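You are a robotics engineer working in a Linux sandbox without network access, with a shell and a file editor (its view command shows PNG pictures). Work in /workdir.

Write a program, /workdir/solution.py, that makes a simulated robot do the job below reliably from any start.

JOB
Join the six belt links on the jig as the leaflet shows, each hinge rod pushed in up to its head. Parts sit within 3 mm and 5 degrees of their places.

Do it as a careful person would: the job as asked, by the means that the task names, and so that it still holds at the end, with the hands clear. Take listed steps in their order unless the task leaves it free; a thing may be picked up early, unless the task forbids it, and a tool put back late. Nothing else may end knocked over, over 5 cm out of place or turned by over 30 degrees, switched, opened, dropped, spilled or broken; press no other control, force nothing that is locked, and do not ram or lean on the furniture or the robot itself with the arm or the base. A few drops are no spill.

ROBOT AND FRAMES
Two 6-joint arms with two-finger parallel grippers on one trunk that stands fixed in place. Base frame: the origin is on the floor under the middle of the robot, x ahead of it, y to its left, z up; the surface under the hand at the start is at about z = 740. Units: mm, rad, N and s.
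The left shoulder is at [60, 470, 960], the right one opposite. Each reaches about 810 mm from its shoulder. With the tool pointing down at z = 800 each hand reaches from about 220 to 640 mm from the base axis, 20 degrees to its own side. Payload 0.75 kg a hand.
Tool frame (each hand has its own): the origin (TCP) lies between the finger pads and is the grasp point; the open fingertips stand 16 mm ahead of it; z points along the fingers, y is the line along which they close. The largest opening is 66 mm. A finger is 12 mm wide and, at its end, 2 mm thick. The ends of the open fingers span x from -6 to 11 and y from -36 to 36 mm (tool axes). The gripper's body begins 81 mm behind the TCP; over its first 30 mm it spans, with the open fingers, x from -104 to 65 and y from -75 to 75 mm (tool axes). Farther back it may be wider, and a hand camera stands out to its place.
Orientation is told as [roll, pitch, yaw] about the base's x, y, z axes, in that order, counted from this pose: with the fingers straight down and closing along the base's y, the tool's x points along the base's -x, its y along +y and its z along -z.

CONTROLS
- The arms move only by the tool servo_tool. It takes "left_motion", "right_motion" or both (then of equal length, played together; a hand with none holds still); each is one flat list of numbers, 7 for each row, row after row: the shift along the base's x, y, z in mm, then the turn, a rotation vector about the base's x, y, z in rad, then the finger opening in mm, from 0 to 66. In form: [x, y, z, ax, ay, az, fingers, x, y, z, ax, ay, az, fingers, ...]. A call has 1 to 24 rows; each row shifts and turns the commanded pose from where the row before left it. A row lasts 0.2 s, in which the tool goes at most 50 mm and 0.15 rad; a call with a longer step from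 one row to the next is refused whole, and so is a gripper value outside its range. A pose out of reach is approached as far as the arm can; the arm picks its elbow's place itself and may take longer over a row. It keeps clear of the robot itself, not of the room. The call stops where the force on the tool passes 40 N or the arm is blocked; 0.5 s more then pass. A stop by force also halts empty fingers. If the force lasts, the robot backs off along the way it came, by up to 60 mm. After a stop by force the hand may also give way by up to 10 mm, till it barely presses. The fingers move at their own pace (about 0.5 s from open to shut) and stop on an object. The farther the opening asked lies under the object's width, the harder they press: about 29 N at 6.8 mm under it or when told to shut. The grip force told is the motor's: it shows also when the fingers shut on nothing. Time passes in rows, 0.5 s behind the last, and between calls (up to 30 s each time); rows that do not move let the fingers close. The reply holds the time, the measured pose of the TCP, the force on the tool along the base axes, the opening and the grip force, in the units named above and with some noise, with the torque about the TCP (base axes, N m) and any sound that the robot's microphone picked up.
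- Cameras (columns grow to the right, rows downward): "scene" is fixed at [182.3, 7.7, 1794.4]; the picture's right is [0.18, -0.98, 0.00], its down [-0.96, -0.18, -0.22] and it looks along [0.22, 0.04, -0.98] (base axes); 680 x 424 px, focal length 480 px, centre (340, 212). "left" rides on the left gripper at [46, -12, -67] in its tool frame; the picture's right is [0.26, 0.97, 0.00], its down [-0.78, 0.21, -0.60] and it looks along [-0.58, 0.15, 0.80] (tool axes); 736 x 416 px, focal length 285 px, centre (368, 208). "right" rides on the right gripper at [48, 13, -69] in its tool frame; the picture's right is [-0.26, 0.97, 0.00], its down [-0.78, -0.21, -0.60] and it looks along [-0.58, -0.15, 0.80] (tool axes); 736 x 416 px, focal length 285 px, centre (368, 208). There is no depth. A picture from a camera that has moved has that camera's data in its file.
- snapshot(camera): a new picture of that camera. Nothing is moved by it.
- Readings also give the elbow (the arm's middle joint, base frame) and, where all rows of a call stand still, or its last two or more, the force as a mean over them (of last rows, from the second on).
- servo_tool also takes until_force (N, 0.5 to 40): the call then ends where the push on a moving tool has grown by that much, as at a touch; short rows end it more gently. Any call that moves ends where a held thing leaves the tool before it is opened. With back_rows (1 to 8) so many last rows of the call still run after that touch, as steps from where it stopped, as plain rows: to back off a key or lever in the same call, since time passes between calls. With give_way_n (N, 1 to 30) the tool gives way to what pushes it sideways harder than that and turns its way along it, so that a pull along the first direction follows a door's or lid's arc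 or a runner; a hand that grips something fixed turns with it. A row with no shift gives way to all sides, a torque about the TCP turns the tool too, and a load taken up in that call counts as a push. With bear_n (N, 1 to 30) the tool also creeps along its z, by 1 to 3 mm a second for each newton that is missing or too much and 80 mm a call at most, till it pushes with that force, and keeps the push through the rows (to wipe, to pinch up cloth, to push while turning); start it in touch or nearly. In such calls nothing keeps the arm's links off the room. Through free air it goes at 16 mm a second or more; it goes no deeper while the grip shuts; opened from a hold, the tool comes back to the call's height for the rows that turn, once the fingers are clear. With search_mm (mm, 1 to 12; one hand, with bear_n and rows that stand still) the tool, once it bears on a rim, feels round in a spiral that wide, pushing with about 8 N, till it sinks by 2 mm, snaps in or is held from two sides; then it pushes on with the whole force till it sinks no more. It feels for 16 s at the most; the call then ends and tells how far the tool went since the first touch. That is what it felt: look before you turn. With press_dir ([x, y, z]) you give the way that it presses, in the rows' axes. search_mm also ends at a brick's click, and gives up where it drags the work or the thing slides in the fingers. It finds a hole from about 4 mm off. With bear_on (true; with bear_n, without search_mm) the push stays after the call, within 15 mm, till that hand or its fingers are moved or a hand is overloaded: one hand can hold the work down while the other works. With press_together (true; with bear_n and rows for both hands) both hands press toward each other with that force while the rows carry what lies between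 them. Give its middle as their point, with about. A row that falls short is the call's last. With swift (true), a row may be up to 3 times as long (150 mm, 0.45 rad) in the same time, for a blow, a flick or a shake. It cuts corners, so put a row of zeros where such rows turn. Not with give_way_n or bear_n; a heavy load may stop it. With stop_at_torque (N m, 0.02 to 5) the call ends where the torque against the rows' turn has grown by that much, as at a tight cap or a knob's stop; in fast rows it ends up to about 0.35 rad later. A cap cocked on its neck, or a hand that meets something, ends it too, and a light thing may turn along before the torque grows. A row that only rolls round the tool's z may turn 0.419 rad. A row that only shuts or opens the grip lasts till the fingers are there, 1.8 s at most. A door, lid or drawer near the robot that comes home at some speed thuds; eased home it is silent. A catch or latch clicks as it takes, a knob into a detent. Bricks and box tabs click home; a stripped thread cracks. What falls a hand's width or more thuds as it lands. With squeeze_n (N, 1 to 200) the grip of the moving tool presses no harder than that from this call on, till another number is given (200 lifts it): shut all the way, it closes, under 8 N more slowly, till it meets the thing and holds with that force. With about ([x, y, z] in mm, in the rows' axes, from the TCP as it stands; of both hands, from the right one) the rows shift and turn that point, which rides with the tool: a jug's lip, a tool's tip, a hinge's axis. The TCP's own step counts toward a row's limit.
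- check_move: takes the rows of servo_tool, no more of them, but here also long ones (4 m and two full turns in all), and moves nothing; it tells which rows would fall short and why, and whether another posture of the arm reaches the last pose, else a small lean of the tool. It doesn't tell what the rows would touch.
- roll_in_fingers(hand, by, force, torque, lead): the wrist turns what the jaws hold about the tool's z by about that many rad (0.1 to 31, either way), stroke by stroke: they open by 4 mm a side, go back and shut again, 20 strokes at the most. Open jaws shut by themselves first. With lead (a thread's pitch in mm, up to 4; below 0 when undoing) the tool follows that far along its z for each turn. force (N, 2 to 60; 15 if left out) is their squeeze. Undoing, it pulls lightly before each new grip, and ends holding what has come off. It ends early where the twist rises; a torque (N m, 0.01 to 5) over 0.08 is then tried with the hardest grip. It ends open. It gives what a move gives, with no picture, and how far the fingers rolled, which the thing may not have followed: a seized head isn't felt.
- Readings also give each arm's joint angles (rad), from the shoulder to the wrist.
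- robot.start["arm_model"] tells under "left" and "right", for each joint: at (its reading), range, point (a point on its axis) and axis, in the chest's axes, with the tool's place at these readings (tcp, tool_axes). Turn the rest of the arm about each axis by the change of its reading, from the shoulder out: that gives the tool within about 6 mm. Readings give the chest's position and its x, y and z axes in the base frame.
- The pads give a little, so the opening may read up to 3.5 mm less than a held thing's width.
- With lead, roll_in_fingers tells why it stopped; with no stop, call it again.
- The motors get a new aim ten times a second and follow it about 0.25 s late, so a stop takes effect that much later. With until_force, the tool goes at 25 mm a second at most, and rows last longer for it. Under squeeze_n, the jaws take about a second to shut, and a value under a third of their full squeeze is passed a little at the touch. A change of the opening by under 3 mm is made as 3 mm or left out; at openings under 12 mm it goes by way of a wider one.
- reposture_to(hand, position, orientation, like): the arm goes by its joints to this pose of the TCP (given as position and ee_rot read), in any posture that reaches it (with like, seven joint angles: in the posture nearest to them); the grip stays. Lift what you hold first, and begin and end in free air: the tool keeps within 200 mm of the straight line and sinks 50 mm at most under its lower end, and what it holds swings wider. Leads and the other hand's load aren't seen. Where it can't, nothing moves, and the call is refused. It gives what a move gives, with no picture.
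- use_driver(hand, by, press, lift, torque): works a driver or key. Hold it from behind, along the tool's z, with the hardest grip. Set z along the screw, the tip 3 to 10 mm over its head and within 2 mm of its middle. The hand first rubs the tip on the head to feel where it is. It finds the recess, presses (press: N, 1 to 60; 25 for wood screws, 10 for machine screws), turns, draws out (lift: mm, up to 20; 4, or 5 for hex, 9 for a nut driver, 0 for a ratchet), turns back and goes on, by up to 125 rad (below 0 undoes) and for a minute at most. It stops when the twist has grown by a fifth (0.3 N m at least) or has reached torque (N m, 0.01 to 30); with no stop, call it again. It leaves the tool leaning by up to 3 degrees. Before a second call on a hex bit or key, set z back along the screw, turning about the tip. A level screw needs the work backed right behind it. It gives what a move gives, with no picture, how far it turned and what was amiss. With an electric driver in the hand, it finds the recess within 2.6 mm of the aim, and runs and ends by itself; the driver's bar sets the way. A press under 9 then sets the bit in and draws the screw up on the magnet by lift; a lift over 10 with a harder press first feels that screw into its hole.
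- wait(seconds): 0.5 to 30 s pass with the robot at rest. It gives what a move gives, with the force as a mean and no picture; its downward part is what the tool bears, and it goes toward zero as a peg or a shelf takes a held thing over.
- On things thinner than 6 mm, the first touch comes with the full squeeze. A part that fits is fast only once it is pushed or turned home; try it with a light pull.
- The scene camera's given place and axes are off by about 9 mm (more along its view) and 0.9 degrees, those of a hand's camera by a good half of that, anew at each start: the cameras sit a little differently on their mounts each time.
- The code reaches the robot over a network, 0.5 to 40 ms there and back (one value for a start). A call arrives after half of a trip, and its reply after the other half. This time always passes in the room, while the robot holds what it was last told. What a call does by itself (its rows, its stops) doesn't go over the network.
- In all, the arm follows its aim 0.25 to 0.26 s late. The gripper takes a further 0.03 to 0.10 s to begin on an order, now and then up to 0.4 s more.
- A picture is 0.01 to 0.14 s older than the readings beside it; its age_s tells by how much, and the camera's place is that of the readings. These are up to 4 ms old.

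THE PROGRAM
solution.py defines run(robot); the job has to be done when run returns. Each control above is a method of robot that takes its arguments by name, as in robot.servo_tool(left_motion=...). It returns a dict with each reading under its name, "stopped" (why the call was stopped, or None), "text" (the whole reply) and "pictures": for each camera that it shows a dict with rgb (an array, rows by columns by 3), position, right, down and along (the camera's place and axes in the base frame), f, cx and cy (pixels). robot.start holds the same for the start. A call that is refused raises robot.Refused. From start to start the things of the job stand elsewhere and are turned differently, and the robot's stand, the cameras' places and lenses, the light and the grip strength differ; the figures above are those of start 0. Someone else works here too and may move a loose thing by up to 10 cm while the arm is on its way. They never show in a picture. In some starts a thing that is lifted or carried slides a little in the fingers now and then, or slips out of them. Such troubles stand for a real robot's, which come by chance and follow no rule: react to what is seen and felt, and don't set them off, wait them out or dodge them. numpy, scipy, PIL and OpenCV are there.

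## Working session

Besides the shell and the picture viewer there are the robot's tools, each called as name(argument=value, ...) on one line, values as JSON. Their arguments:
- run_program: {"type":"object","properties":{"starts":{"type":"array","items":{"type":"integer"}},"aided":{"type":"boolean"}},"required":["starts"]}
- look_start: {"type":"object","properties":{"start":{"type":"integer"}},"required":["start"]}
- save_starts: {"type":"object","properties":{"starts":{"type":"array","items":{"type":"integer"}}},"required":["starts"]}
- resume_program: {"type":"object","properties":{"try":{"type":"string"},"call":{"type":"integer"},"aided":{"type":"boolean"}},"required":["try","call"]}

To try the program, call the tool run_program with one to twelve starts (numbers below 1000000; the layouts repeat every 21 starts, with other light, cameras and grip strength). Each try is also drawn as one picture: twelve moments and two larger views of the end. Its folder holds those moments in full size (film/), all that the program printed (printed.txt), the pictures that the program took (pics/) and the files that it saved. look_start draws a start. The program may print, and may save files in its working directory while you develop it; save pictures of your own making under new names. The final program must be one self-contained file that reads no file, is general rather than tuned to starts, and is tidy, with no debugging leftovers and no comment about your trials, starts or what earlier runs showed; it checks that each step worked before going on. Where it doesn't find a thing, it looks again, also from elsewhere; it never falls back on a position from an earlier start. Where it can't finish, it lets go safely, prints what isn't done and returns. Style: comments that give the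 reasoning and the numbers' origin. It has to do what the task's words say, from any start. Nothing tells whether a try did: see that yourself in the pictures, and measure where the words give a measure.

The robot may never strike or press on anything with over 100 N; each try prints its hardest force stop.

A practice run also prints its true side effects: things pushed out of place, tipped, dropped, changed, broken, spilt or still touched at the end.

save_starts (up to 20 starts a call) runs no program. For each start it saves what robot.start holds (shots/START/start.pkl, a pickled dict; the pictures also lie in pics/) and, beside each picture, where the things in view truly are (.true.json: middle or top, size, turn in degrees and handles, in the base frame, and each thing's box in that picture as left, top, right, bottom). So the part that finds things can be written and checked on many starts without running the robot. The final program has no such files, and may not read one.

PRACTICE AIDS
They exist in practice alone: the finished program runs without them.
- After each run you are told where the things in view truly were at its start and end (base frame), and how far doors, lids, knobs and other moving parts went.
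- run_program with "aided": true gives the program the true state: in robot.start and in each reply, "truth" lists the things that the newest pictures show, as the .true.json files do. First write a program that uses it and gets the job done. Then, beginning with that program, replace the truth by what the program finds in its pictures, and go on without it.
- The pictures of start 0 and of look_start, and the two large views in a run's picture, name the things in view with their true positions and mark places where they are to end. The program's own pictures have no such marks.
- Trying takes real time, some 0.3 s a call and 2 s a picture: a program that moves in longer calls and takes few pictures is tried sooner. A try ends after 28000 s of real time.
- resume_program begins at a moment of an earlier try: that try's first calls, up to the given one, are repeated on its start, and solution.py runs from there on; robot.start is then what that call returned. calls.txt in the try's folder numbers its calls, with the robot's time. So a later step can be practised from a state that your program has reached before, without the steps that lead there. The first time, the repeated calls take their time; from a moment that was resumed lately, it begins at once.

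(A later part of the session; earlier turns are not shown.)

```bash
cd /workdir && cat src/70_plan* src/75_rodplan*
```

```text
# ---------------------------------------------------------------- planning a link's moves

HALF_TURN = pose(R=rot("z", np.pi))
LEANS = np.radians([0, 10, 20, 28, 35, 41, 46])     # more would put the camera on the table
HOVER = 55.0                    # from here the hand's camera shows all of a link
OPENING = 22.0                  # fits between a link's knuckles, and between two ribs


class Hold:
    """How a tool grips a part: its pose in the part's frame, and the width gripped."""

    def __init__(self, tip, direction, lean, thickness, cost, roll=0.0, turn=0.0):
        R = leaning(direction, lean)
        # tip is where the fingertips' lower corner goes; their middle is 5 mm from it.
        self.T = pose(np.array(tip) + UP * 5 * np.sin(lean) - R @ FINGER_TIP, R)
        # A tool may come in rolled about its x or turned over the table; the part then tilts
        # or turns to it as the fingers shut.
        self.before = (pose(tip, rot("z", turn)) @ inv(pose(tip)) @ self.T
                       @ pose((0, 0, 11), rot("x", roll)) @ pose((0, 0, -11)))
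        self.square = not (roll or turn)
        self.thickness, self.cost = thickness, cost + abs(lean - 0.45)
        self.openings = (OPENING, thickness + 8) if self.square else (OPENING + 6,)


# The tips stay 4 mm over the body, or 17 mm under a tall rib's top; the rib's middle is best.
RIB_GRIP = {colour: max(BODY_Z + 4, top - 17) for colour, top in RIB_TOP.items()}
RIB_HOLDS = {colour: [Hold((0, y, z), np.pi / 2, lean, 4.4, abs(y - 5) / 30)
                      for lean in LEANS for y in (-26, -14, 0, 8, 17, 27)]
             for colour, z in RIB_GRIP.items()}
# For a far or hemmed-in link; it is only taken to another spot in these three ways.
TURNING_HOLDS = {colour: [Hold((0, y, z), np.pi / 2, lean, 4.4, 1.5 + 3 * abs(turn) + abs(y) / 30,
                               turn=turn)
                          for turn in (-0.5, -0.25, 0.25, 0.5) for y in (-24, 0, 24)
                          for lean in LEANS[1:-1]]
                 for colour, z in RIB_GRIP.items()}
KNUCKLE_HOLDS = [Hold((-27, y, 3), 0, lean, 12.2, 2 + abs(y) / 40)
                 for lean in LEANS[:-1] for y in KNUCKLES]
TILTING_HOLDS = [Hold((0, y, RIB_TOP["white"] - 15), np.pi / 2, lean, 4.4,
                      2 + 4 * abs(roll) + abs(y) / 30, roll)
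                 for roll in (-0.6, -0.5, -0.35, 0.35, 0.5, 0.6) for y in (-27, -15, 0, 15, 27)
                 for lean in (0.1, 0.4)]
# For a link that has fallen over: by a knuckle from the side, or by the rib from its end, with
# the camera over or under it. It is let go at a slant, well short of the 78 degrees or more at
# which it would balance on a row of knuckles, and drops upright.
RIGHTING_HOLDS = {
    colour: [Hold((x, y, z - 5 * np.sin(lean)), direction + turn, lean, thickness, 1)
             for x, y, z, direction, thickness in [(-20.5, y, HINGE_Z, 0, 12.2) for y in KNUCKLES]
             + [(0, -29, top - 6, np.pi / 2, 4.4)]
             for angle in np.radians(range(60, 121 if x else 91, 15))
             for turn, lean in ((0, angle), (np.pi, -angle))]
    for colour, top in RIB_TOP.items()}
SLANTS = [("x", 0), ("x", 0.35), ("x", -0.35), ("y", 0.5), ("y", -0.5), ("x", 0.7), ("x", -0.7),
          ("y", 0.8), ("y", -0.8), ("y", 1.05), ("y", -1.05)]

# By the head, 3 mm behind its shoulder: deep, or with the fingertips 1 mm over the table.
# An upright hand meets the links' ribs before the rod is home, which costs a second move.
ROD_HOLDS = [Hold((0, -3 - 5 * np.cos(lean), z), np.pi / 2, lean, 2 * HEAD_RADIUS,
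                  cost + 0.4 * (lean < 0.3))
             for lean in LEANS[:-1] for z, cost in ((-5 - 5 * np.sin(lean), 0), (-4.5, 0.5 + lean))]
# For a rod that has fallen so that its head can't be had; it is only taken to another spot.
SHAFT_HOLDS = [Hold((0, y, -3), direction, lean, 5.5, 3) for y in (15, 32, 50)
               for direction in (np.pi / 2, -np.pi / 2) for lean in (0, 0.35)]
# Shut fingers behind the head; leaning by over 20 degrees, they touch it with their very tips.
ROD_PUSHES = [Hold((0, -HEAD - 5 * np.cos(lean), -2 - 10 * np.sin(lean)), np.pi / 2, lean, 0, 0)
              for lean in LEANS[2:]]
THREADED = 50.0                 # so far in, a rod lies in four knuckles and holds by itself


def holds_of(thing):
    colour = thing.shape.colour
    if thing.shape is ROD:
        return ROD_HOLDS + SHAFT_HOLDS
    return (RIB_HOLDS[colour] + TURNING_HOLDS[colour] + KNUCKLE_HOLDS
            + TILTING_HOLDS * (colour == "white") + RIGHTING_HOLDS[colour] * thing.askew)


def tightness(room):
    """What it costs to have only so many mm of room; the hand is placed to about 2 mm."""
    return np.inf if room < 3 else max(12 - room, 0) / 3


class Pick:
    """A way to take a part: arm and hold, opening, way in, and the slide before the lift."""

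    def __init__(self, arm, thing, tool, hold, cost):
        self.arm, self.thing, self.tool, self.hold, self.cost = arm, thing, tool, hold, cost
        self.width = self.way = self.slide = None


class Planner:
    """Chooses arms and holds. The arms are short, so many parts go by a free spot first."""

    def __init__(self, room):
        self.room = room
        self.failed = []        # tool poses of picks that went wrong
        self.set_aside = []     # links as they were to be set on the table

    def grudge(self, tool):
        return 2 * sum(norm(step(tool, T) / np.repeat((12, 0.1), 3)) < 1 for T in self.failed)

    def rough_picks(self, thing):
        """Picks within reach, the cheapest first, not yet checked for room."""
        picks, holds = [], holds_of(thing)
        turns = [np.eye(4)] if thing.shape is ROD else [np.eye(4), HALF_TURN]
        for arm, turn in itertools.product(self.room.arms, turns):
            tools = thing.T @ turn @ np.array([hold.before for hold in holds])
            strains = np.maximum(arm.strain(tools), arm.strain(pose(UP * 25) @ tools))
            picks += [Pick(arm, thing, tool, hold, hold.cost + strain + self.grudge(tool))
                      for tool, hold, strain in zip(tools, holds, strains) if np.isfinite(strain)]
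        return sorted(picks, key=lambda pick: pick.cost)

    def work_out(self, pick, things):
        """Finds a pick's opening, way in and way out; returns what its tightness costs."""
        arm, tool, best = pick.arm, pick.tool, -np.inf
        ways = (tool[:3, 2], -UP) if pick.thing.askew else (-UP, tool[:3, 2])
        for width, way in itertools.product(pick.hold.openings, ways):
            if best >= 12 or np.isinf(arm.strain(shifted(tool, -HOVER * way), spare=0.5)):
                continue
            room = np.inf
            for back in (0, 12, 24, 40, HOVER):
                if room >= 3:
                    T = shifted(tool, -back * way)
                    room = min(room, self.room.room_for(arm, T, width, things))
            if room > best + 1:
                best, pick.width, pick.way = room, width, way
        pick.slide = self.way_out(pick, things) if best >= 3 else None
        return np.inf if pick.slide is None else tightness(best) + norm(pick.slide) / 30

    def way_out(self, pick, things):
        """The shortest slide over the table after which the part can be lifted freely."""
        load = Thing(pick.thing.shape, inv(pick.hold.T))

        def room(T):
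            return self.room.room_for(pick.arm, T, pick.hold.thickness, things, load)

        start = room(pick.tool)
        if start < 1 and not pick.hold.square:
            return None         # it has no room to come round
        slides = [length * rot("z", heading(self.room.jig.T) + k * np.pi / 4)[:, 0]
                  for length in (10, 20, 32, 46) for k in (0, 4, 1, 3, 5, 7, 2, 6)]
        for slide in [np.zeros(3)] + slides:
            out = shifted(pick.tool, slide + 3 * UP)
            rise = between(out, shifted(out, 60 * UP), 5)
            # A part that touches others only has to gain room as it rises.
            needs = np.full(5, 8) if slide.any() else np.minimum(start + 6 * np.arange(1, 6), 5)
            if (np.isfinite(pick.arm.strain([out] + rise, spare=0.5)).all()
                    and all(room(T) > need for T, need in zip(rise, needs))
                    and all(room(T) > min(start, 4) - 1 for T in between(pick.tool, out, 3))):
                return slide
        return None

    def picks(self, thing, things=None, most=None):
        """Picks that fit and are nearly as good as the best, the cheapest first."""
        things = self.room.things(thing) if things is None else things
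        found = []
        for pick in self.rough_picks(thing):
            if found and pick.cost > min(p.cost for p in found) + 3 or len(found) == most:
                break
            pick.cost += self.work_out(pick, things)
            if np.isfinite(pick.cost):
                found.append(pick)
        return sorted(found, key=lambda pick: pick.cost)

    def setting(self, arm, tool, things):
        """What it costs to bring the tool straight down to this pose and to open it there."""
        poses = [shifted(tool, UP * up) for up in (0, 20, HOVER)]
        cost = arm.strain(poses).max()
        for T in poses:
            if np.isfinite(cost):
                cost += tightness(self.room.room_for(arm, T, OPENING, things)) / 2
        return cost

    def spots(self, things):
        """Places (x, y) on the table, well inside its edges and clear of all things."""
        grid = (slice(None, None, 12),) * 2
        points = PLAN[grid][self.room.table[grid] > 70]
        points = points[np.linalg.norm(points - self.room.jig.T[:2, 3], axis=1) < 450]
        return [p for p in points
                if clearance(np.array([(*p, TABLE + 10), (*p, TABLE + 40)]), things, 50) > 45]

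    def places_for(self, arm, tool, load, things):
        """Where a hand that comes from a pose can set down its load, the easiest first."""
        slants = [lying(0, 0, np.pi / 2)] if load.shape is ROD else [
            pose((0, 0, TABLE - (load.shape.skin @ rot(*slant)[2]).min()), rot(*slant))
            for slant in SLANTS]
        slants = [T for T in slants if arm.tip_height(T @ inv(load.T)) > -4
                  and apply(T @ inv(load.T), BODY_SKIN)[:, 2].min() > TABLE + 15]
        spots = np.array([flat(*p, 0, a) for p in self.spots(things)
                          for a in np.arange(12) * np.pi / 6])
        for slant in slants:
            tools = pose(5 * UP) @ spots @ slant @ inv(load.T)
            costs = (arm.strain(tools) + np.abs(arm.solve(tools)[0] - arm.solve(tool)[0]).max(1)
                     + np.linalg.norm(tools[:, :2, 3] - tool[:2, 3], axis=1) / 100)
            for k in np.argsort(costs)[:min(np.isfinite(costs).sum(), 300)]:
                if (clearance(apply(spots[k] @ slant, load.shape.skin), things) > 20
                        and self.setting(arm, tools[k], things) < 4):
                    yield spots[k] @ slant

    def rescue(self, thing):
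        """(cost, pick, place) for a part that lies askew: it is first set on the table."""
        for pick in self.picks(thing):
            load = Thing(thing.shape, inv(pick.hold.T))
            for place in self.places_for(pick.arm, pick.tool, load, self.room.things(thing)):
                return pick.cost, pick, place
        return np.inf, None, None

    def by_a_spot(self, picks, goal, onward, things, places):
        """The best (cost, pick, place) from which a part can go on to goal in one move.

        onward lists (cost, arm, hold) for that move; places are the poses to choose from.
        """
        def serves(arm, hold):
            return len(places) and arm.tip_height(places[0] @ hold.T) > 0

        picks = [pick for pick in picks if serves(pick.arm, pick.hold)]
        onward = [way for way in onward if serves(*way[1:])]
        if not picks or not onward:
            return np.inf, None, None
        thing = picks[0].thing
        turned = np.array([places] if thing.shape is ROD else [places, places @ HALF_TURN])
        there = np.array([pick.cost + pick.arm.strain(places @ pick.hold.T) for pick in picks])
        back = np.array([cost + arm.strain(turned @ hold.T).min(0) for cost, arm, hold in onward])
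        detour = sum(np.linalg.norm(places[:, :2, 3] - T[:2, 3], axis=1) for T in (thing.T, goal))
        least = there.min(0) + back.min(0) + detour / 150
        best = (np.inf, None, None)
        for k in np.argsort(least):
            if least[k] >= best[0] - 0.3:
                break
            free = clearance(apply(places[k], thing.shape.skin), things)
            if free < 15:
                continue
            first, pick = min(((picks[j].cost + self.setting(
                picks[j].arm, places[k] @ picks[j].hold.T, things), picks[j])
                for j in np.argsort(there[:, k])[:3]), key=lambda f: f[0])
            second = min(onward[j][0] + self.setting(onward[j][1], T @ onward[j][2].T, things)
                         for j in np.argsort(back[:, k])[:3] for T in turned[:, k])
            cost = first + second + detour[k] / 150 + max(30 - free, 0) / 15
            best = (cost, pick, places[k]) if cost < best[0] else best
        return best

    def seated(self, slot):
        return Thing(LINKS[BELT[slot]], self.room.jig.T @ SLOTS[slot])

    def to_come(self, slot):
        """The links that will be set on the jig before this slot's."""
        return [self.seated(k) for k in range(len(self.room.belt), slot)]

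    def link_move(self, link, slot, direct):
        """(cost, pick, place) of the best next move of a link; no place means its slot."""
        holds, seat = RIB_HOLDS[link.shape.colour], self.room.jig.T @ SLOTS[slot]
        things = self.room.things(link) + self.to_come(slot)
        seats = [(hold.cost + self.setting(arm, seat @ hold.T, things), arm, hold)
                 for arm in self.room.arms for hold in holds]
        seats = [s for s in seats if np.isfinite(s[0])]
        picks = self.picks(link)
        moves = [(pick.cost + cost + norm(step(link.T, seat)[:2]) / 150, pick, None)
                 for pick in picks for cost, arm, hold in seats
                 if direct and arm is pick.arm and hold is pick.hold]
        # A second grasp is worth as much as a tight or a far-stretched first one.
        if picks and seats and min([m[0] for m in moves], default=np.inf) > 6:
            things = self.room.things(link) + self.to_come(len(BELT) - 1)
            places = np.array([flat(*p, TABLE, a) for p in self.spots(things)
                               for a in np.arange(16) * np.pi / 8])
            cost, pick, place = self.by_a_spot(picks, seat, seats, things, places)
            moves.append((cost + 3, pick, place))
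        return min(moves, key=lambda m: m[0], default=(np.inf, None, None))

    def urgency(self, link):
        """How much a link should go before the others; 0 if it can wait.

        One that lies askew may lie on another part or on the jig. One that lies near the jig
        may be hard to get once the belt has grown.
        """
        if link.askew:
            return 100.0
        if (clearance(link.T[None, :3, 3], [self.room.jig], 150) >= 150
                or any(map(link.is_at, self.set_aside))):
            return 0.0
        last = max(k for k, colour in enumerate(BELT) if colour == link.shape.colour)
        fixed = self.room.things(*self.room.loose)
        now, then = (min([pick.cost for pick in self.picks(link, things, most=6)], default=10)
                     for things in (fixed, fixed + self.to_come(last)))
        return then if then > max(now + 0.5, 2.5) else 0.0

    def next_link_move(self):
        """(pick, place) of the next move: a link for the next slot, or one that can't wait."""
        room, slot = self.room, len(self.room.belt)
        links = room.lying_about(*(LINKS[colour] for colour in BELT[slot:]))
        wanted = room.lying_about(LINKS[BELT[slot]])

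        def move(link):
            own = BELT.index(link.shape.colour, slot)
            return self.rescue(link) if link.askew else self.link_move(link, own, own == slot)

        def in_the_way(link):
            return any(self.picks(other, room.things(other, link), most=1) for other in wanted)

        urgent = {link: self.urgency(link) for link in links}
        groups = [[link] for link in sorted(filter(urgent.get, links), key=urgent.get)[::-1]]
        for group in groups + [wanted, filter(in_the_way, set(links) - set(wanted))]:
            cost, pick, place = min(map(move, group), key=lambda m: m[0], default=(np.inf,) * 3)
            if np.isfinite(cost):
                self.set_aside += [] if place is None else [Thing(pick.thing.shape, place)]
                return pick, place
        return None, None

    # ------------------------------------------------------------ rods

    def runs(self, hinge, holds, backs, width, without):
        """(cost, arm, hold, home) of ways to move along a hinge, from and to so far out.

        A rod is round, so the tool may be rolled about it, toward its own shoulder.
        """
        things, found = self.room.things(*without), []
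        for arm, hold, roll in itertools.product(self.room.arms, holds, (0, 0.25, 0.5, 0.7)):
            rolled = pose(R=rot("y", -arm.side * roll))
            home = self.room.jig.T @ HINGES[hinge] @ rolled
            poses = [home @ pose((0, -back, 0)) @ hold.T for back in backs]
            # The other hand will watch from its own side; if this camera looks at the rod from
            # that side too, the two views cross too flatly to place the point.
            x, _, z = (rolled @ hold.T @ arm.mount)[:3, 3]
            alike = max(arm.side * np.arctan2(x, z) - 0.25, 0)
            cost = hold.cost + 1.5 * roll + 5 * alike + arm.strain(poses).max()
            if np.isfinite(cost):
                cost += tightness(min(self.room.room_for(arm, T, width, things) for T in poses))
                found.append((cost, arm, hold, home))
        return sorted((f for f in found if np.isfinite(f[0])), key=lambda f: f[0])

    def next_rod_move(self, hinge):
        """(pick, home, place) of the next move; a rod goes to a place if it needs another hold."""
        room = self.room
        for _, pick, place in (self.rescue(rod) for rod in room.lying_about(ROD) if rod.askew):
            if pick:
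                return pick, None, place
        picks = [pick for rod in room.lying_about(ROD) if not rod.askew for pick in self.picks(rod)]
        runs = self.runs(hinge, ROD_HOLDS, (SHAFT + 35, SHAFT - THREADED), OPENING, [])
        moves = [(pick.cost + cost, pick, home, None) for pick in picks
                 for cost, arm, hold, home in runs if arm is pick.arm and hold is pick.hold]
        if picks and runs and min([m[0] for m in moves], default=np.inf) > 4:
            rod = min(picks, key=lambda pick: pick.cost).thing
            things = room.things(rod)
            places = np.array([lying(*p, heading(room.jig.T) + a) @ pose((0, -30, 0))
                               for p in self.spots(things) for a in np.arange(-3, 4) * 0.4])
            cost, pick, place = self.by_a_spot([p for p in picks if p.thing is rod], runs[0][3],
                                               [run[:3] for run in runs], things, places)
            moves.append((cost + 1, pick, None, place))
        return min(moves, key=lambda m: m[0], default=(0, None, None, None))[1:]

    # ------------------------------------------------------------ looking

    def lookouts(self, arm, target, busy):
        """Poses from which a hand's camera sees a point past the parts busy, the best first."""
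        found, things = [], self.room.things() + busy
        screens = [(shape, P) for shape, P in things if shape is not ROD]
        for turn, lean, distance in itertools.product((0.6, 0.9, 1.2, 1.5), (0.3, 0.5, 0.7),
                                                      (160, 190, 220, 260, 300)):
            T = arm.aimed(target, heading(self.room.jig.T) - arm.side * turn, lean, distance)
            eye = (T @ arm.mount)[:3, 3]
            cost = arm.strain(T, spare=1.5) / 2 + abs(turn - 1.1) + abs(lean - 0.6) + distance / 60
            if (np.isfinite(cost) and not hidden(eye, target[None], screens)[0]
                    and self.room.room_for(arm, T, OPEN, things) > 30):
                found.append((cost, T))
        return [T for _, T in sorted(found, key=lambda f: f[0])]

    def overlooks(self, target, eyes):
        """(arm, pose) from which a camera looks down on a point, best far from these eyes.

        The fingers stay 130 mm over the table, higher than a link that lies on top of the belt.
        """
        found, things = [], self.room.things()
        around = target + box((-25, 0, 25), (-25, 0, 25), [0])
        for arm, turn, lean in itertools.product(self.room.arms, (0, -0.7, 0.7, -1.4, 1.4),
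                                                 (-0.25, 0, 0.25, 0.5)):
            way = target - arm.shoulder
            for distance in (220, 250, 290, 340):
                T = arm.aimed(target, np.arctan2(way[1], way[0]) + turn, lean, distance)
                if (arm.tip_height(T) > 130 and arm.strain(T, spare=1.5) < 2
                        and self.room.room_for(arm, T, OPEN, things) > 30):
                    eye = (T @ arm.mount)[:3, 3]
                    parallax = min([0.6] + [norm(eye - other) / distance for other in eyes])
                    cost = distance / 60 + abs(lean) + abs(turn) / 2 - 6 * parallax
                    found.append((cost + 6 * hidden(eye, around, things).mean(), arm, T))
                    break
        return [choice[1:] for choice in sorted(found, key=lambda f: f[0])]
```

```bash
cd /workdir && cat src/80_links* src/85_rods* src/90_search* src/95_run*
```

```text
# ---------------------------------------------------------------- taking and setting down

def look_closely(room, pick, doubt, earlier=None):
    """Ties the hand to the part that it is about to take, which also shows that it is there.

    An earlier view, from farther off, makes the part's distance surer.
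    """
    arm, thing = pick.arm, pick.thing
    view = room.view(arm, thing)
    tilt = 0.06 if thing.askew else 0.02
    sigma = (doubt, doubt, doubt / 2, tilt, 1e-6 if thing.shape is ROD else tilt, doubt / 120)
    fit = Fit([view], [thing], thing.T, sigma, search=4 if doubt > 3 else 1)
    if fit.score < 0.45 or fit.count < 40:
        room.lost.append(thing)
        raise Mishap("the part isn't where it was")
    seen = fit.move @ thing.T
    if earlier:
        both = Fit([view, earlier], [(thing.shape, seen)], seen, sigma)
        seen = both.move @ seen if both.score > fit.score - 0.1 else seen
    # The turn on the table is the part's own, as is the tilt of one that lies askew; the rest
    # is the arm's and the map's error.
    turn = (seen[:3, :3] @ thing.T[:3, :3].T if thing.askew
            else rot("z", heading(seen) - heading(thing.T)))
    before, thing.T = thing.T, pose(thing.T[:3, 3], turn @ thing.T[:3, :3])
    pick.tool, pick.way = thing.T @ inv(before) @ pick.tool, turn @ pick.way
    arm.correct(thing.T @ inv(seen) @ arm.tool)
    view.follow(thing.T @ inv(seen))
    return view


def check_link_in_hand(room, arm, needed=True):
    """Measures how a link sits in the fingers, where it can slide and tip but not turn."""
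    view = room.view(arm)
    held = arm.tool @ arm.load.T
    for wider in (1, 2.5):
        fit = Fit([view], [(arm.load.shape, held)], arm.tool @ pose(FINGER_TIP),
                  wider * np.array((3, 1, 3, 0.02, 0.07, 0.02)), search=3)
        if fit.score > 0.45 and fit.count > 40:
            arm.load.T = inv(arm.tool) @ fit.move @ held
            view.screens.append((arm.load.shape, fit.move @ held))
            return view
    if needed or arm.opening < 2:
        raise Mishap("the link isn't in the fingers")
    return view


def take(room, pick):
    """Grips a part and lifts it clear."""
    arm, way = pick.arm, pick.way
    room.travel(arm, shifted(pick.tool, -HOVER * way), pick.width)
    view = look_closely(room, pick, 8)
    arm.allow_for_lag()
    # 24 mm short of the hold the fingertips are still clear of the part.
    arm.approach(shifted(pick.tool, -24 * pick.way), pick.way, 3)
    look_closely(room, pick, 2, view)
    slack = (pick.width - pick.hold.thickness) / 2
    if not arm.approach(shifted(pick.tool, -24 * pick.way), pick.way, min(slack / 3, 2)):
        raise Mishap("the hand doesn't settle over the part")
    arm.go([pick.tool], pace=5)
    if arm.tip_height(pick.tool) > 3:       # lower down, it may be the table that holds it off
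        arm.creep(pick.tool, tolerance=2)
    arm.grip(0)
    # A part that has yet to come round to the fingers reads wider, till it is lifted.
    if not arm.holds(pick.hold.thickness, 1.5 if pick.hold.square and not pick.thing.askew else 8):
        arm.grip(pick.width)
        arm.go([shifted(pick.tool, -24 * pick.way)], pace=8)
        room.lost.append(pick.thing)
        raise Mishap("the fingers have missed the part")
    room.forget(pick.thing)
    arm.load = Thing(pick.thing.shape, inv(pick.hold.T))
    out = shifted(arm.tool, pick.slide + 3 * UP)
    if pick.slide.any():
        arm.creep(out)
    arm.go([arm.raised(out, 25)], pace=8)
    if not arm.holds(pick.hold.thickness):
        raise Mishap("the part hasn't come up with the fingers")


def let_go(arm):
    """Opens the fingers and takes them straight up."""
    arm.grip(OPENING)
    arm.load = None
    arm.go([arm.raised(arm.true_pose(arm.goal), HOVER)], pace=10)


def set_on_table(room, arm, place):
    room.travel(arm, shifted(place @ inv(arm.load.T), 35 * UP))
    view = None if arm.load.shape is ROD else check_link_in_hand(room, arm, needed=False)
    room.sight_jig(arm, view)
    tool = place @ inv(arm.load.T)
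    arm.allow_for_lag()
    arm.approach(shifted(tool, 15 * UP), -UP, 3)
    # The soft joints make 2 mm too deep a light push, but the fingers stay off the table.
    arm.go([shifted(tool, -min(arm.tip_height(tool) - 0.5, 2) * UP)], pace=4)
    let_go(arm)


def lower_into_slot(room, arm, seat):
    """Lowers the held link onto its teeth; tells whether it went all the way down.

    Its knuckles pass those of its neighbour with 2 mm to spare, from 14 mm over the plate on.
    """
    for height, tolerance in ((30, 2.5), (18, 2.0), (18, 0.9)):
        if height < 30:
            room.sight_jig(arm, check_link_in_hand(room, arm), doubt=(1, 0.005))
        tool, middle = seat @ inv(arm.load.T), arm.load.T[:3, 3]
        arm.approach(shifted(tool, height * UP), -UP, tolerance, middle)
    arm.go([shifted(tool, -1.5 * UP)], pace=3)
    if arm.miss(tool, middle)[2] > -2:
        return True
    arm.go([shifted(tool, 40 * UP)], pace=8)
    return False


def seat_link(room, arm):
    """Sets the held link into the next slot, and checks that it lies there."""
    seat = room.jig.T @ SLOTS[len(room.belt)]
    link = Thing(arm.load.shape, seat)
    # From right over the slot the camera sees little of the jig, so it first looks from the front;
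    # best from where the link is clear of the plate, whose edge would overturn it if it slipped.
    for back, up in ((88, 30), (55, 35), (35, 45), (75, 60), (15, 45)):
        stand = seat @ pose((0, -back, up)) @ inv(arm.load.T)
        if np.isfinite(arm.strain(stand)) and room.room_for(
                arm, stand, arm.opening, room.things(), arm.load) > 12:
            room.travel(arm, stand)
            if room.sight_jig(arm, check_link_in_hand(room, arm)):
                break
    else:
        raise Mishap("the jig doesn't show past the link")
    room.travel(arm, shifted(seat @ inv(arm.load.T), 45 * UP))
    arm.allow_for_lag()
    if not any(lower_into_slot(room, arm, seat) for _ in range(4)):
        raise Mishap("the link doesn't go down onto its teeth")
    let_go(arm)
    room.loose.append(link)
    room.lost.append(link)      # till it is seen to lie right
    view = room.view(arm)
    room.sight_jig(arm, view, doubt=(1, 0.005))
    view.screens.remove(link)
    fit = Fit([view], [link], seat, (2, 2, 2, 0.04, 0.04, 0.04), search=2)
    off = offset(seat, fit.move @ seat)
    if fit.score < 0.45 or norm(off[:3]) > 3.5 or norm(off[3:]) > 0.06:
        raise Mishap("the link lies askew on the jig")
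    room.forget(link)
    room.lost.remove(link)
    room.belt.append(link)


def move_a_link(room, planner):
    pick, place = planner.next_link_move()
    if pick is None:
        raise Mishap(f"no {BELT[len(room.belt)]} link is to be had")
    planner.failed.append(pick.tool)
    take(room, pick)
    check_link_in_hand(room, pick.arm)
    planner.failed.pop()
    if place is None:
        seat_link(room, pick.arm)
    else:
        set_on_table(room, pick.arm, place)


# ---------------------------------------------------------------- rods

POINT = np.array([0.0, SHAFT, 0.0])


def drawn_out(home, back):
    return home @ pose((0, -back, 0))


def post_watcher(room, planner, arm, home, way):
    """Brings the other hand's camera to the mouth of a hinge, clear of this hand's way."""
    watcher = room.other(arm)
    busy = [(GRIPPER, T) for T in way] + fingers(way[0], OPENING) + room.hand_parts(arm)
    for T in planner.lookouts(watcher, apply(home, (0, -25, 0)), busy)[:4]:
        if room.try_to_travel(watcher, T, OPEN) and room.sight_jig(watcher):
            return
    raise Mishap("the hinge can't be watched")


def check_rod_in_hand(room, arm, loose=1.0):
    """Measures the held rod with both cameras; its own sees it only between the fingers."""
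    own = room.view(arm)
    room.sight_jig(arm, own, (0.7, 0.003))
    views = [room.view(room.other(arm)), own]
    if not room.sight_jig(room.other(arm), views[0], (1, 0.005)):
        raise Mishap("the belt has been disturbed")
    held = arm.tool @ arm.load.T
    for wider in (loose, 3):
        # Between the pads it can slide and tip, but hardly turn aside.
        fit = Fit(views, [(ROD, held)], held @ pose((0, -HEAD / 2, 0)),
                  wider * np.array((0.7, 2.5, 1.5, 0.04, 1e-6, 0.012)), search=3)
        if fit.score > 0.55 and fit.count > 30:
            arm.load.T = inv(arm.tool) @ fit.move @ held
            return
    raise Mishap("the rod isn't in the fingers")


def start_rod(room, arm, home, aside):
    """Lines the rod up and puts its point into the first knuckle; tells whether it went in.

    The point finds the countersunk hole from 2.7 mm off. Its place is least sure along the
    watcher's line of sight, so that is the way in which it is aimed so many mm aside.
    """
    def tool(back):
        return drawn_out(home, back) @ inv(arm.load.T)

    watcher = room.other(arm)
    sight = apply(inv(home), (watcher.tool @ watcher.mount)[:3, 3]) * (1, 0, 1)
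    home = home @ pose(aside * sight / norm(sight))
    for tolerance in (1.5, 0.7, 0.7, 0.7, 0.7):
        arm.approach(tool(SHAFT + 6), home[:3, 1], tolerance, apply(arm.load.T, POINT))
        check_rod_in_hand(room, arm)
        off = offset(drawn_out(home, 6), arm.tool @ arm.load.T @ pose(POINT))
        if norm(off[[0, 2]]) < 1 and norm(off[[3, 5]]) < 0.025:
            break
    arm.go([tool(SHAFT - 9)], pace=3)
    check_rod_in_hand(room, arm)
    off = offset(home, arm.tool @ arm.load.T @ pose(POINT))
    if off[1] > 5 and norm(off[[0, 2]]) < 3:
        return True
    arm.go([shifted(arm.true_pose(arm.goal), -30 * home[:3, 1])], pace=6)
    return False


def thread(room, planner, arm, hinge, home):
    """Puts the held rod into a hinge, as far as the hand can take it, and lets go."""
    def tool(back):
        return drawn_out(home, back) @ inv(arm.load.T)

    # On the hinge's axis the fingers hide most of the belt from their camera; not so higher up.
    room.travel(arm, arm.raised(tool(SHAFT + 30), 40))
    room.sight_jig(arm)
    room.travel(arm, tool(SHAFT + 30))
    arm.allow_for_lag()
    post_watcher(room, planner, arm, home, [tool(back) for back in (SHAFT + 30, 60, 0)])
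    check_rod_in_hand(room, arm, loose=2)
    if not any(start_rod(room, arm, home, aside) for aside in (0, 0, 2, -2)):
        raise Mishap("the rod doesn't go into its hinge")
    room.hinged[hinge] = rod = Thing(ROD, drawn_out(home, SHAFT - 9))
    try:
        for back in (SHAFT - 22, SHAFT - 36, SHAFT - THREADED, 20, 8, 0):
            if back < SHAFT - THREADED and (np.isinf(arm.strain(tool(back - 4), spare=0.3))
                                            or room.room_for(arm, tool(back), arm.opening,
                                                             room.things(rod)) < 0.5):
                break
            # The soft joints make 3 mm too far a push of some 5 N on the head.
            arm.go([tool(back or -3)], pace=3)
            rod.T = drawn_out(home, back)
            if norm(arm.miss(tool(back), arm.load.T[:3, 3])) > 5:
                break
    finally:
        arm.grip(OPENING)
        arm.load = None
        arm.go([shifted(arm.true_pose(arm.goal), -30 * home[:3, 1] + 10 * UP)], pace=8)
    check_hinge(room, room.other(arm), hinge)


def check_hinge(room, watcher, hinge):
    """Notes whether a rod is in this hinge, and how far it stands out."""
    home = room.jig.T @ HINGES[hinge]
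    view = room.view(watcher, room.hinged[hinge])
    if not room.sight_jig(watcher, view, (1, 0.005)):
        raise Mishap("the belt has been disturbed")
    best = (0, None)
    for back in range(0, 80, 13):
        T = drawn_out(home, back)
        fit = Fit([view], [(ROD, T)], T @ pose((0, back, 0)), (0.5, 6, 0.5, 0.03, 1e-6, 0.03), 1)
        head = apply(fit.move @ T, [(0, y, 0) for y in (-15, -9, -3)])
        # A part of the shaft fits anywhere, so the more of the rod is explained, the better.
        if view.share_of("orange", head) > 0.4 and fit.count * (fit.score - 0.5) > best[0]:
            best = (fit.count * (fit.score - 0.5), fit.move @ T)
    if best[1] is None:
        room.lost.append(room.hinged.pop(hinge))
        raise Mishap("the rod has fallen out of its hinge")
    room.hinged[hinge].T = best[1]
    if offset(home, best[1])[1] > -1.2:
        room.closed.add(hinge)


def push_home(room, planner, hinge):
    """Pushes a rod that stands out with the shut fingertips, and looks at it again."""
    rod = room.hinged[hinge]
    back = max(-offset(room.jig.T @ HINGES[hinge], rod.T)[1], 0)
    runs = planner.runs(hinge, ROD_PUSHES, (back + 35, 0), 0, [rod])
    if not runs:
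        raise Mishap("no hand reaches the rod's head")
    _, arm, hold, home = runs[0]
    way = [drawn_out(home, b) @ hold.T for b in (back + 35, back, 0)]
    room.travel(arm, arm.raised(way[0], 40), 0)
    if not room.sight_jig(arm):
        raise Mishap("the belt doesn't show from before it")
    post_watcher(room, planner, arm, home, way)
    check_hinge(room, room.other(arm), hinge)
    if hinge in room.closed:
        return
    back = max(-offset(home, rod.T)[1], 0)
    room.travel(arm, drawn_out(home, back + 35) @ hold.T)
    arm.allow_for_lag()
    arm.approach(drawn_out(home, back + 8) @ hold.T, home[:3, 1], 1.2)
    arm.go([drawn_out(home, -5) @ hold.T], pace=3)
    rod.T = home
    arm.go([drawn_out(home, 35) @ hold.T], pace=8, width=0)
    check_hinge(room, room.other(arm), hinge)


def move_a_rod(room, planner):
    hinge = min(set(range(len(HINGES))) - room.closed)
    if hinge in room.hinged:
        return push_home(room, planner, hinge)
    pick, home, place = planner.next_rod_move(hinge)
    if pick is None:
        raise Mishap("no rod is to be had")
    planner.failed.append(pick.tool)
    take(room, pick)
    planner.failed.pop()
    if place is None:
        thread(room, planner, pick.arm, hinge, home)
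    else:
        set_on_table(room, pick.arm, place)



# ---------------------------------------------------------------- looking for missing parts

def look_at(room, planner, shape, point, eyes):
    """A hand's view down onto a point, from another side than these eyes'; or None."""
    for arm, T in planner.overlooks(point, eyes)[:4]:
        room.park(room.other(arm))
        if room.try_to_travel(arm, T, OPEN):
            view = room.view(arm, *room.lying_about(shape))
            room.sight_jig(arm, view)
            eyes.append(view.camera[:3, 3])
            return view
    return None


def note(room, planner, thing, view, placed):
    """Enters a part that a hand's view shows; if it seems askew, a second view has to agree."""
    def lies_level():
        # A picture gives a part's height to some 5 mm, and its tilt to 0.07 rad.
        return norm(offset(room.resting(view, thing).T, thing.T) / np.repeat((8, 0.12), 3)) < 1

    if not lies_level():
        second = look_at(room, planner, thing.shape, thing.middle, [view.camera[:3, 3]])
        again = find_stray([second, view], thing.shape, [thing.T], placed) if second else [thing]
        if not again:
            return
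        thing = again[0]
    same = [other for other in room.loose if other.is_at(thing)]
    if lies_level() and same:
        return
    thing = room.resting(view, thing) if lies_level() else Thing(*thing, askew=True)
    room.forget(*same)
    room.loose.append(thing)
    room.spotted.append(thing)


def look_alikes(room, view, shape, things):
    """The pixels that have the colour of a shape for these things, the leaflet or the jig."""
    return covered(view, [thing for thing in things if thing.shape is shape] + room.leaflet
                   + [room.jig] * (shape.colour == "white"))


def look_for(room, planner, shape, point, eyes):
    """Looks for parts of a shape about a point: level ones, and if one is missing, any."""
    on_jig = over_jig(room.jig.T, point)
    point = np.r_[point[:2], (JIG_Z if on_jig else TABLE) + 15]
    view = look_at(room, planner, shape, point, eyes)
    if view is None:
        return
    placed, found = [thing for thing in room.things(*room.loose) if thing.shape is shape], []
    for level in room.level_parts(view, shape, look_alikes(room, view, shape, placed)):
        found += find_stray([view], shape, [level.T], placed + found, doubt=4)
    for thing in found:
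        note(room, planner, thing, view, placed)
    if room.lacks(shape):
        known = placed + found + room.lying_about(shape)
        spots = colour_spots(view, shape, room.table, look_alikes(room, view, shape, known))
        # On the jig or the belt, a part may not stand out by its colour.
        spots = [T for T in spots if norm(T[:3, 3] - eyes[-1]) < NEAR] + [pose(point)] * int(on_jig)
        for thing in find_stray([view], shape, tumbled(view, shape, spots, room.jig.T), known):
            note(room, planner, thing, view, placed)


def check_lost(room, planner, lost, eyes):
    """Looks closely at the place of a mishap, whatever the scene camera makes of it."""
    doubtful = [thing for thing in room.loose if thing.is_at(lost, 70)]
    room.forget(*doubtful)
    look_for(room, planner, lost.shape, lost.middle, eyes)
    room.ghosts += [thing for thing in doubtful if not any(map(thing.is_at, room.loose))]


def hiding_places(room, shape, lost):
    """Where to look for a missing part, the likeliest first; each time from another side."""
    known = look_alikes(room, room.scene, shape, room.things())
    hints = ([T[:3, 3] for T in colour_spots(room.scene, shape, room.table, known)]
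             + [thing.middle for thing in lost if thing.shape is shape])
    behind_jig = list(apply(room.jig.T, box((-140, 0, 140), [75], [0])))
    # From where the hand looks, its camera shows some 200 mm square of the table well.
    grid = (slice(None, None, int(180 / CELL)),) * 2
    table = [np.r_[p, TABLE] for p in PLAN[grid][room.table[grid] > 0]]
    return (2 * hints + behind_jig + hints
            + sorted(table, key=lambda p: norm(p - room.jig.T[:3, 3])))


def search(room, planner):
    """Looks where parts were lost, and then for any that the scene camera doesn't show."""
    lost, eyes = list(room.lost), []
    for k, thing in enumerate(lost):
        room.searches[thing.shape.colour] = 0
        if not any(thing.is_at(other, 70) for other in lost[:k]):
            check_lost(room, planner, thing, eyes)
    wanted = ROD if len(room.belt) == len(BELT) else LINKS[BELT[len(room.belt)]]
    for shape in filter(room.lacks, PARTS):
        # A search in vain is repeated only when the job can't go on without the part.
        if room.searches[shape.colour] < (1 if shape is not wanted or room.lying_about(shape) else 2):
            for point in hiding_places(room, shape, lost):
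                if room.lacks(shape):
                    look_for(room, planner, shape, point, eyes)
            room.searches[shape.colour] += room.lacks(shape)
    room.lost = []
    room.park(*room.arms)

# ---------------------------------------------------------------- the job

PATIENCE = 10       # moves in a row that may pass without a link seated or a rod home


def free_the_hands(room, planner):
    """After a mishap: draws the fingers back, and sets down what a hand still holds."""
    for arm in room.arms:
        arm.pause()
        if arm.load and arm.opening < 2:
            room.lost.append(Thing(arm.load.shape, arm.tool @ arm.load.T))
            arm.load = None
        room.withdraw(arm)
        arm.local = np.zeros(6)     # it may stem from the very picture that misled
    for arm in room.arms:
        if arm.load:
            room.park(room.other(arm))
            places = planner.places_for(arm, arm.tool, arm.load, room.things())
            places = list(itertools.islice(places, 9))
            if not places:
                raise Mishap("there is no room to set the part down")
            set_on_table(room, arm, places[4 * room.mishaps % len(places)])
    # Whatever went wrong may have moved what the hands had found.
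    room.lost += [thing for thing in room.spotted if thing not in room.lost]
    room.spotted = []


def get_ready(room):
    """Ties the cameras to the hands and the hands to the table, as far as that isn't done."""
    for arm in room.arms:
        if arm.mount is None:
            room.calibrate(arm)
    room.survey()
    for arm in room.arms:
        if not arm.sightings:
            room.get_bearings(arm)
            room.survey()


def work(room, planner):
    """One move at a time, each planned on a new look at the table."""
    idle, upset = 0, False
    while idle < PATIENCE and len(room.closed) < len(HINGES):
        done = len(room.belt) + len(room.closed)
        try:
            if upset:
                free_the_hands(room, planner)
                upset = False
            get_ready(room)
            search(room, planner)
            (move_a_link if len(room.belt) < len(BELT) else move_a_rod)(room, planner)
        except (Mishap, room.robot.Refused) as mishap:
            print("Trying again:", mishap)
            room.mishaps, upset = room.mishaps + 1, True
        idle = 0 if len(room.belt) + len(room.closed) > done else idle + 1


def finish(room, planner):
    """Leaves both hands empty and clear of everything."""
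    try:
        if len(room.closed) < len(HINGES):
            free_the_hands(room, planner)
    except (Mishap, room.robot.Refused) as mishap:
        print("Setting the part down where it is:", mishap)
    for arm in room.arms:
        try:
            if arm.load:
                lowest = apply(arm.tool @ arm.load.T, arm.load.shape.skin)[:, 2].min()
                # 12 N is over the friction that shows in the force reading.
                arm.move([shifted(arm.tool, (TABLE - lowest) * UP)], pace=4, until_force=12)
                let_go(arm)
            room.park(arm)
        except (Mishap, room.robot.Refused) as mishap:
            print(f"The {arm.hand} hand isn't clear:", mishap)


def run(robot):
    room = Room(robot)
    planner = Planner(room)
    work(room, planner)
    finish(room, planner)
    for slot in range(len(room.belt), len(BELT)):
        print(f"Not done: link {slot + 1} from the left ({BELT[slot]}) isn't on the jig.")
    for hinge in sorted(set(range(len(HINGES))) - room.closed):
        print(f"Not done: the rod of hinge {hinge + 1} from the left isn't home.")
    if len(room.closed) == len(HINGES):
        print("Done: the six links are joined, and each rod was seen to be in up to its head.")
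```

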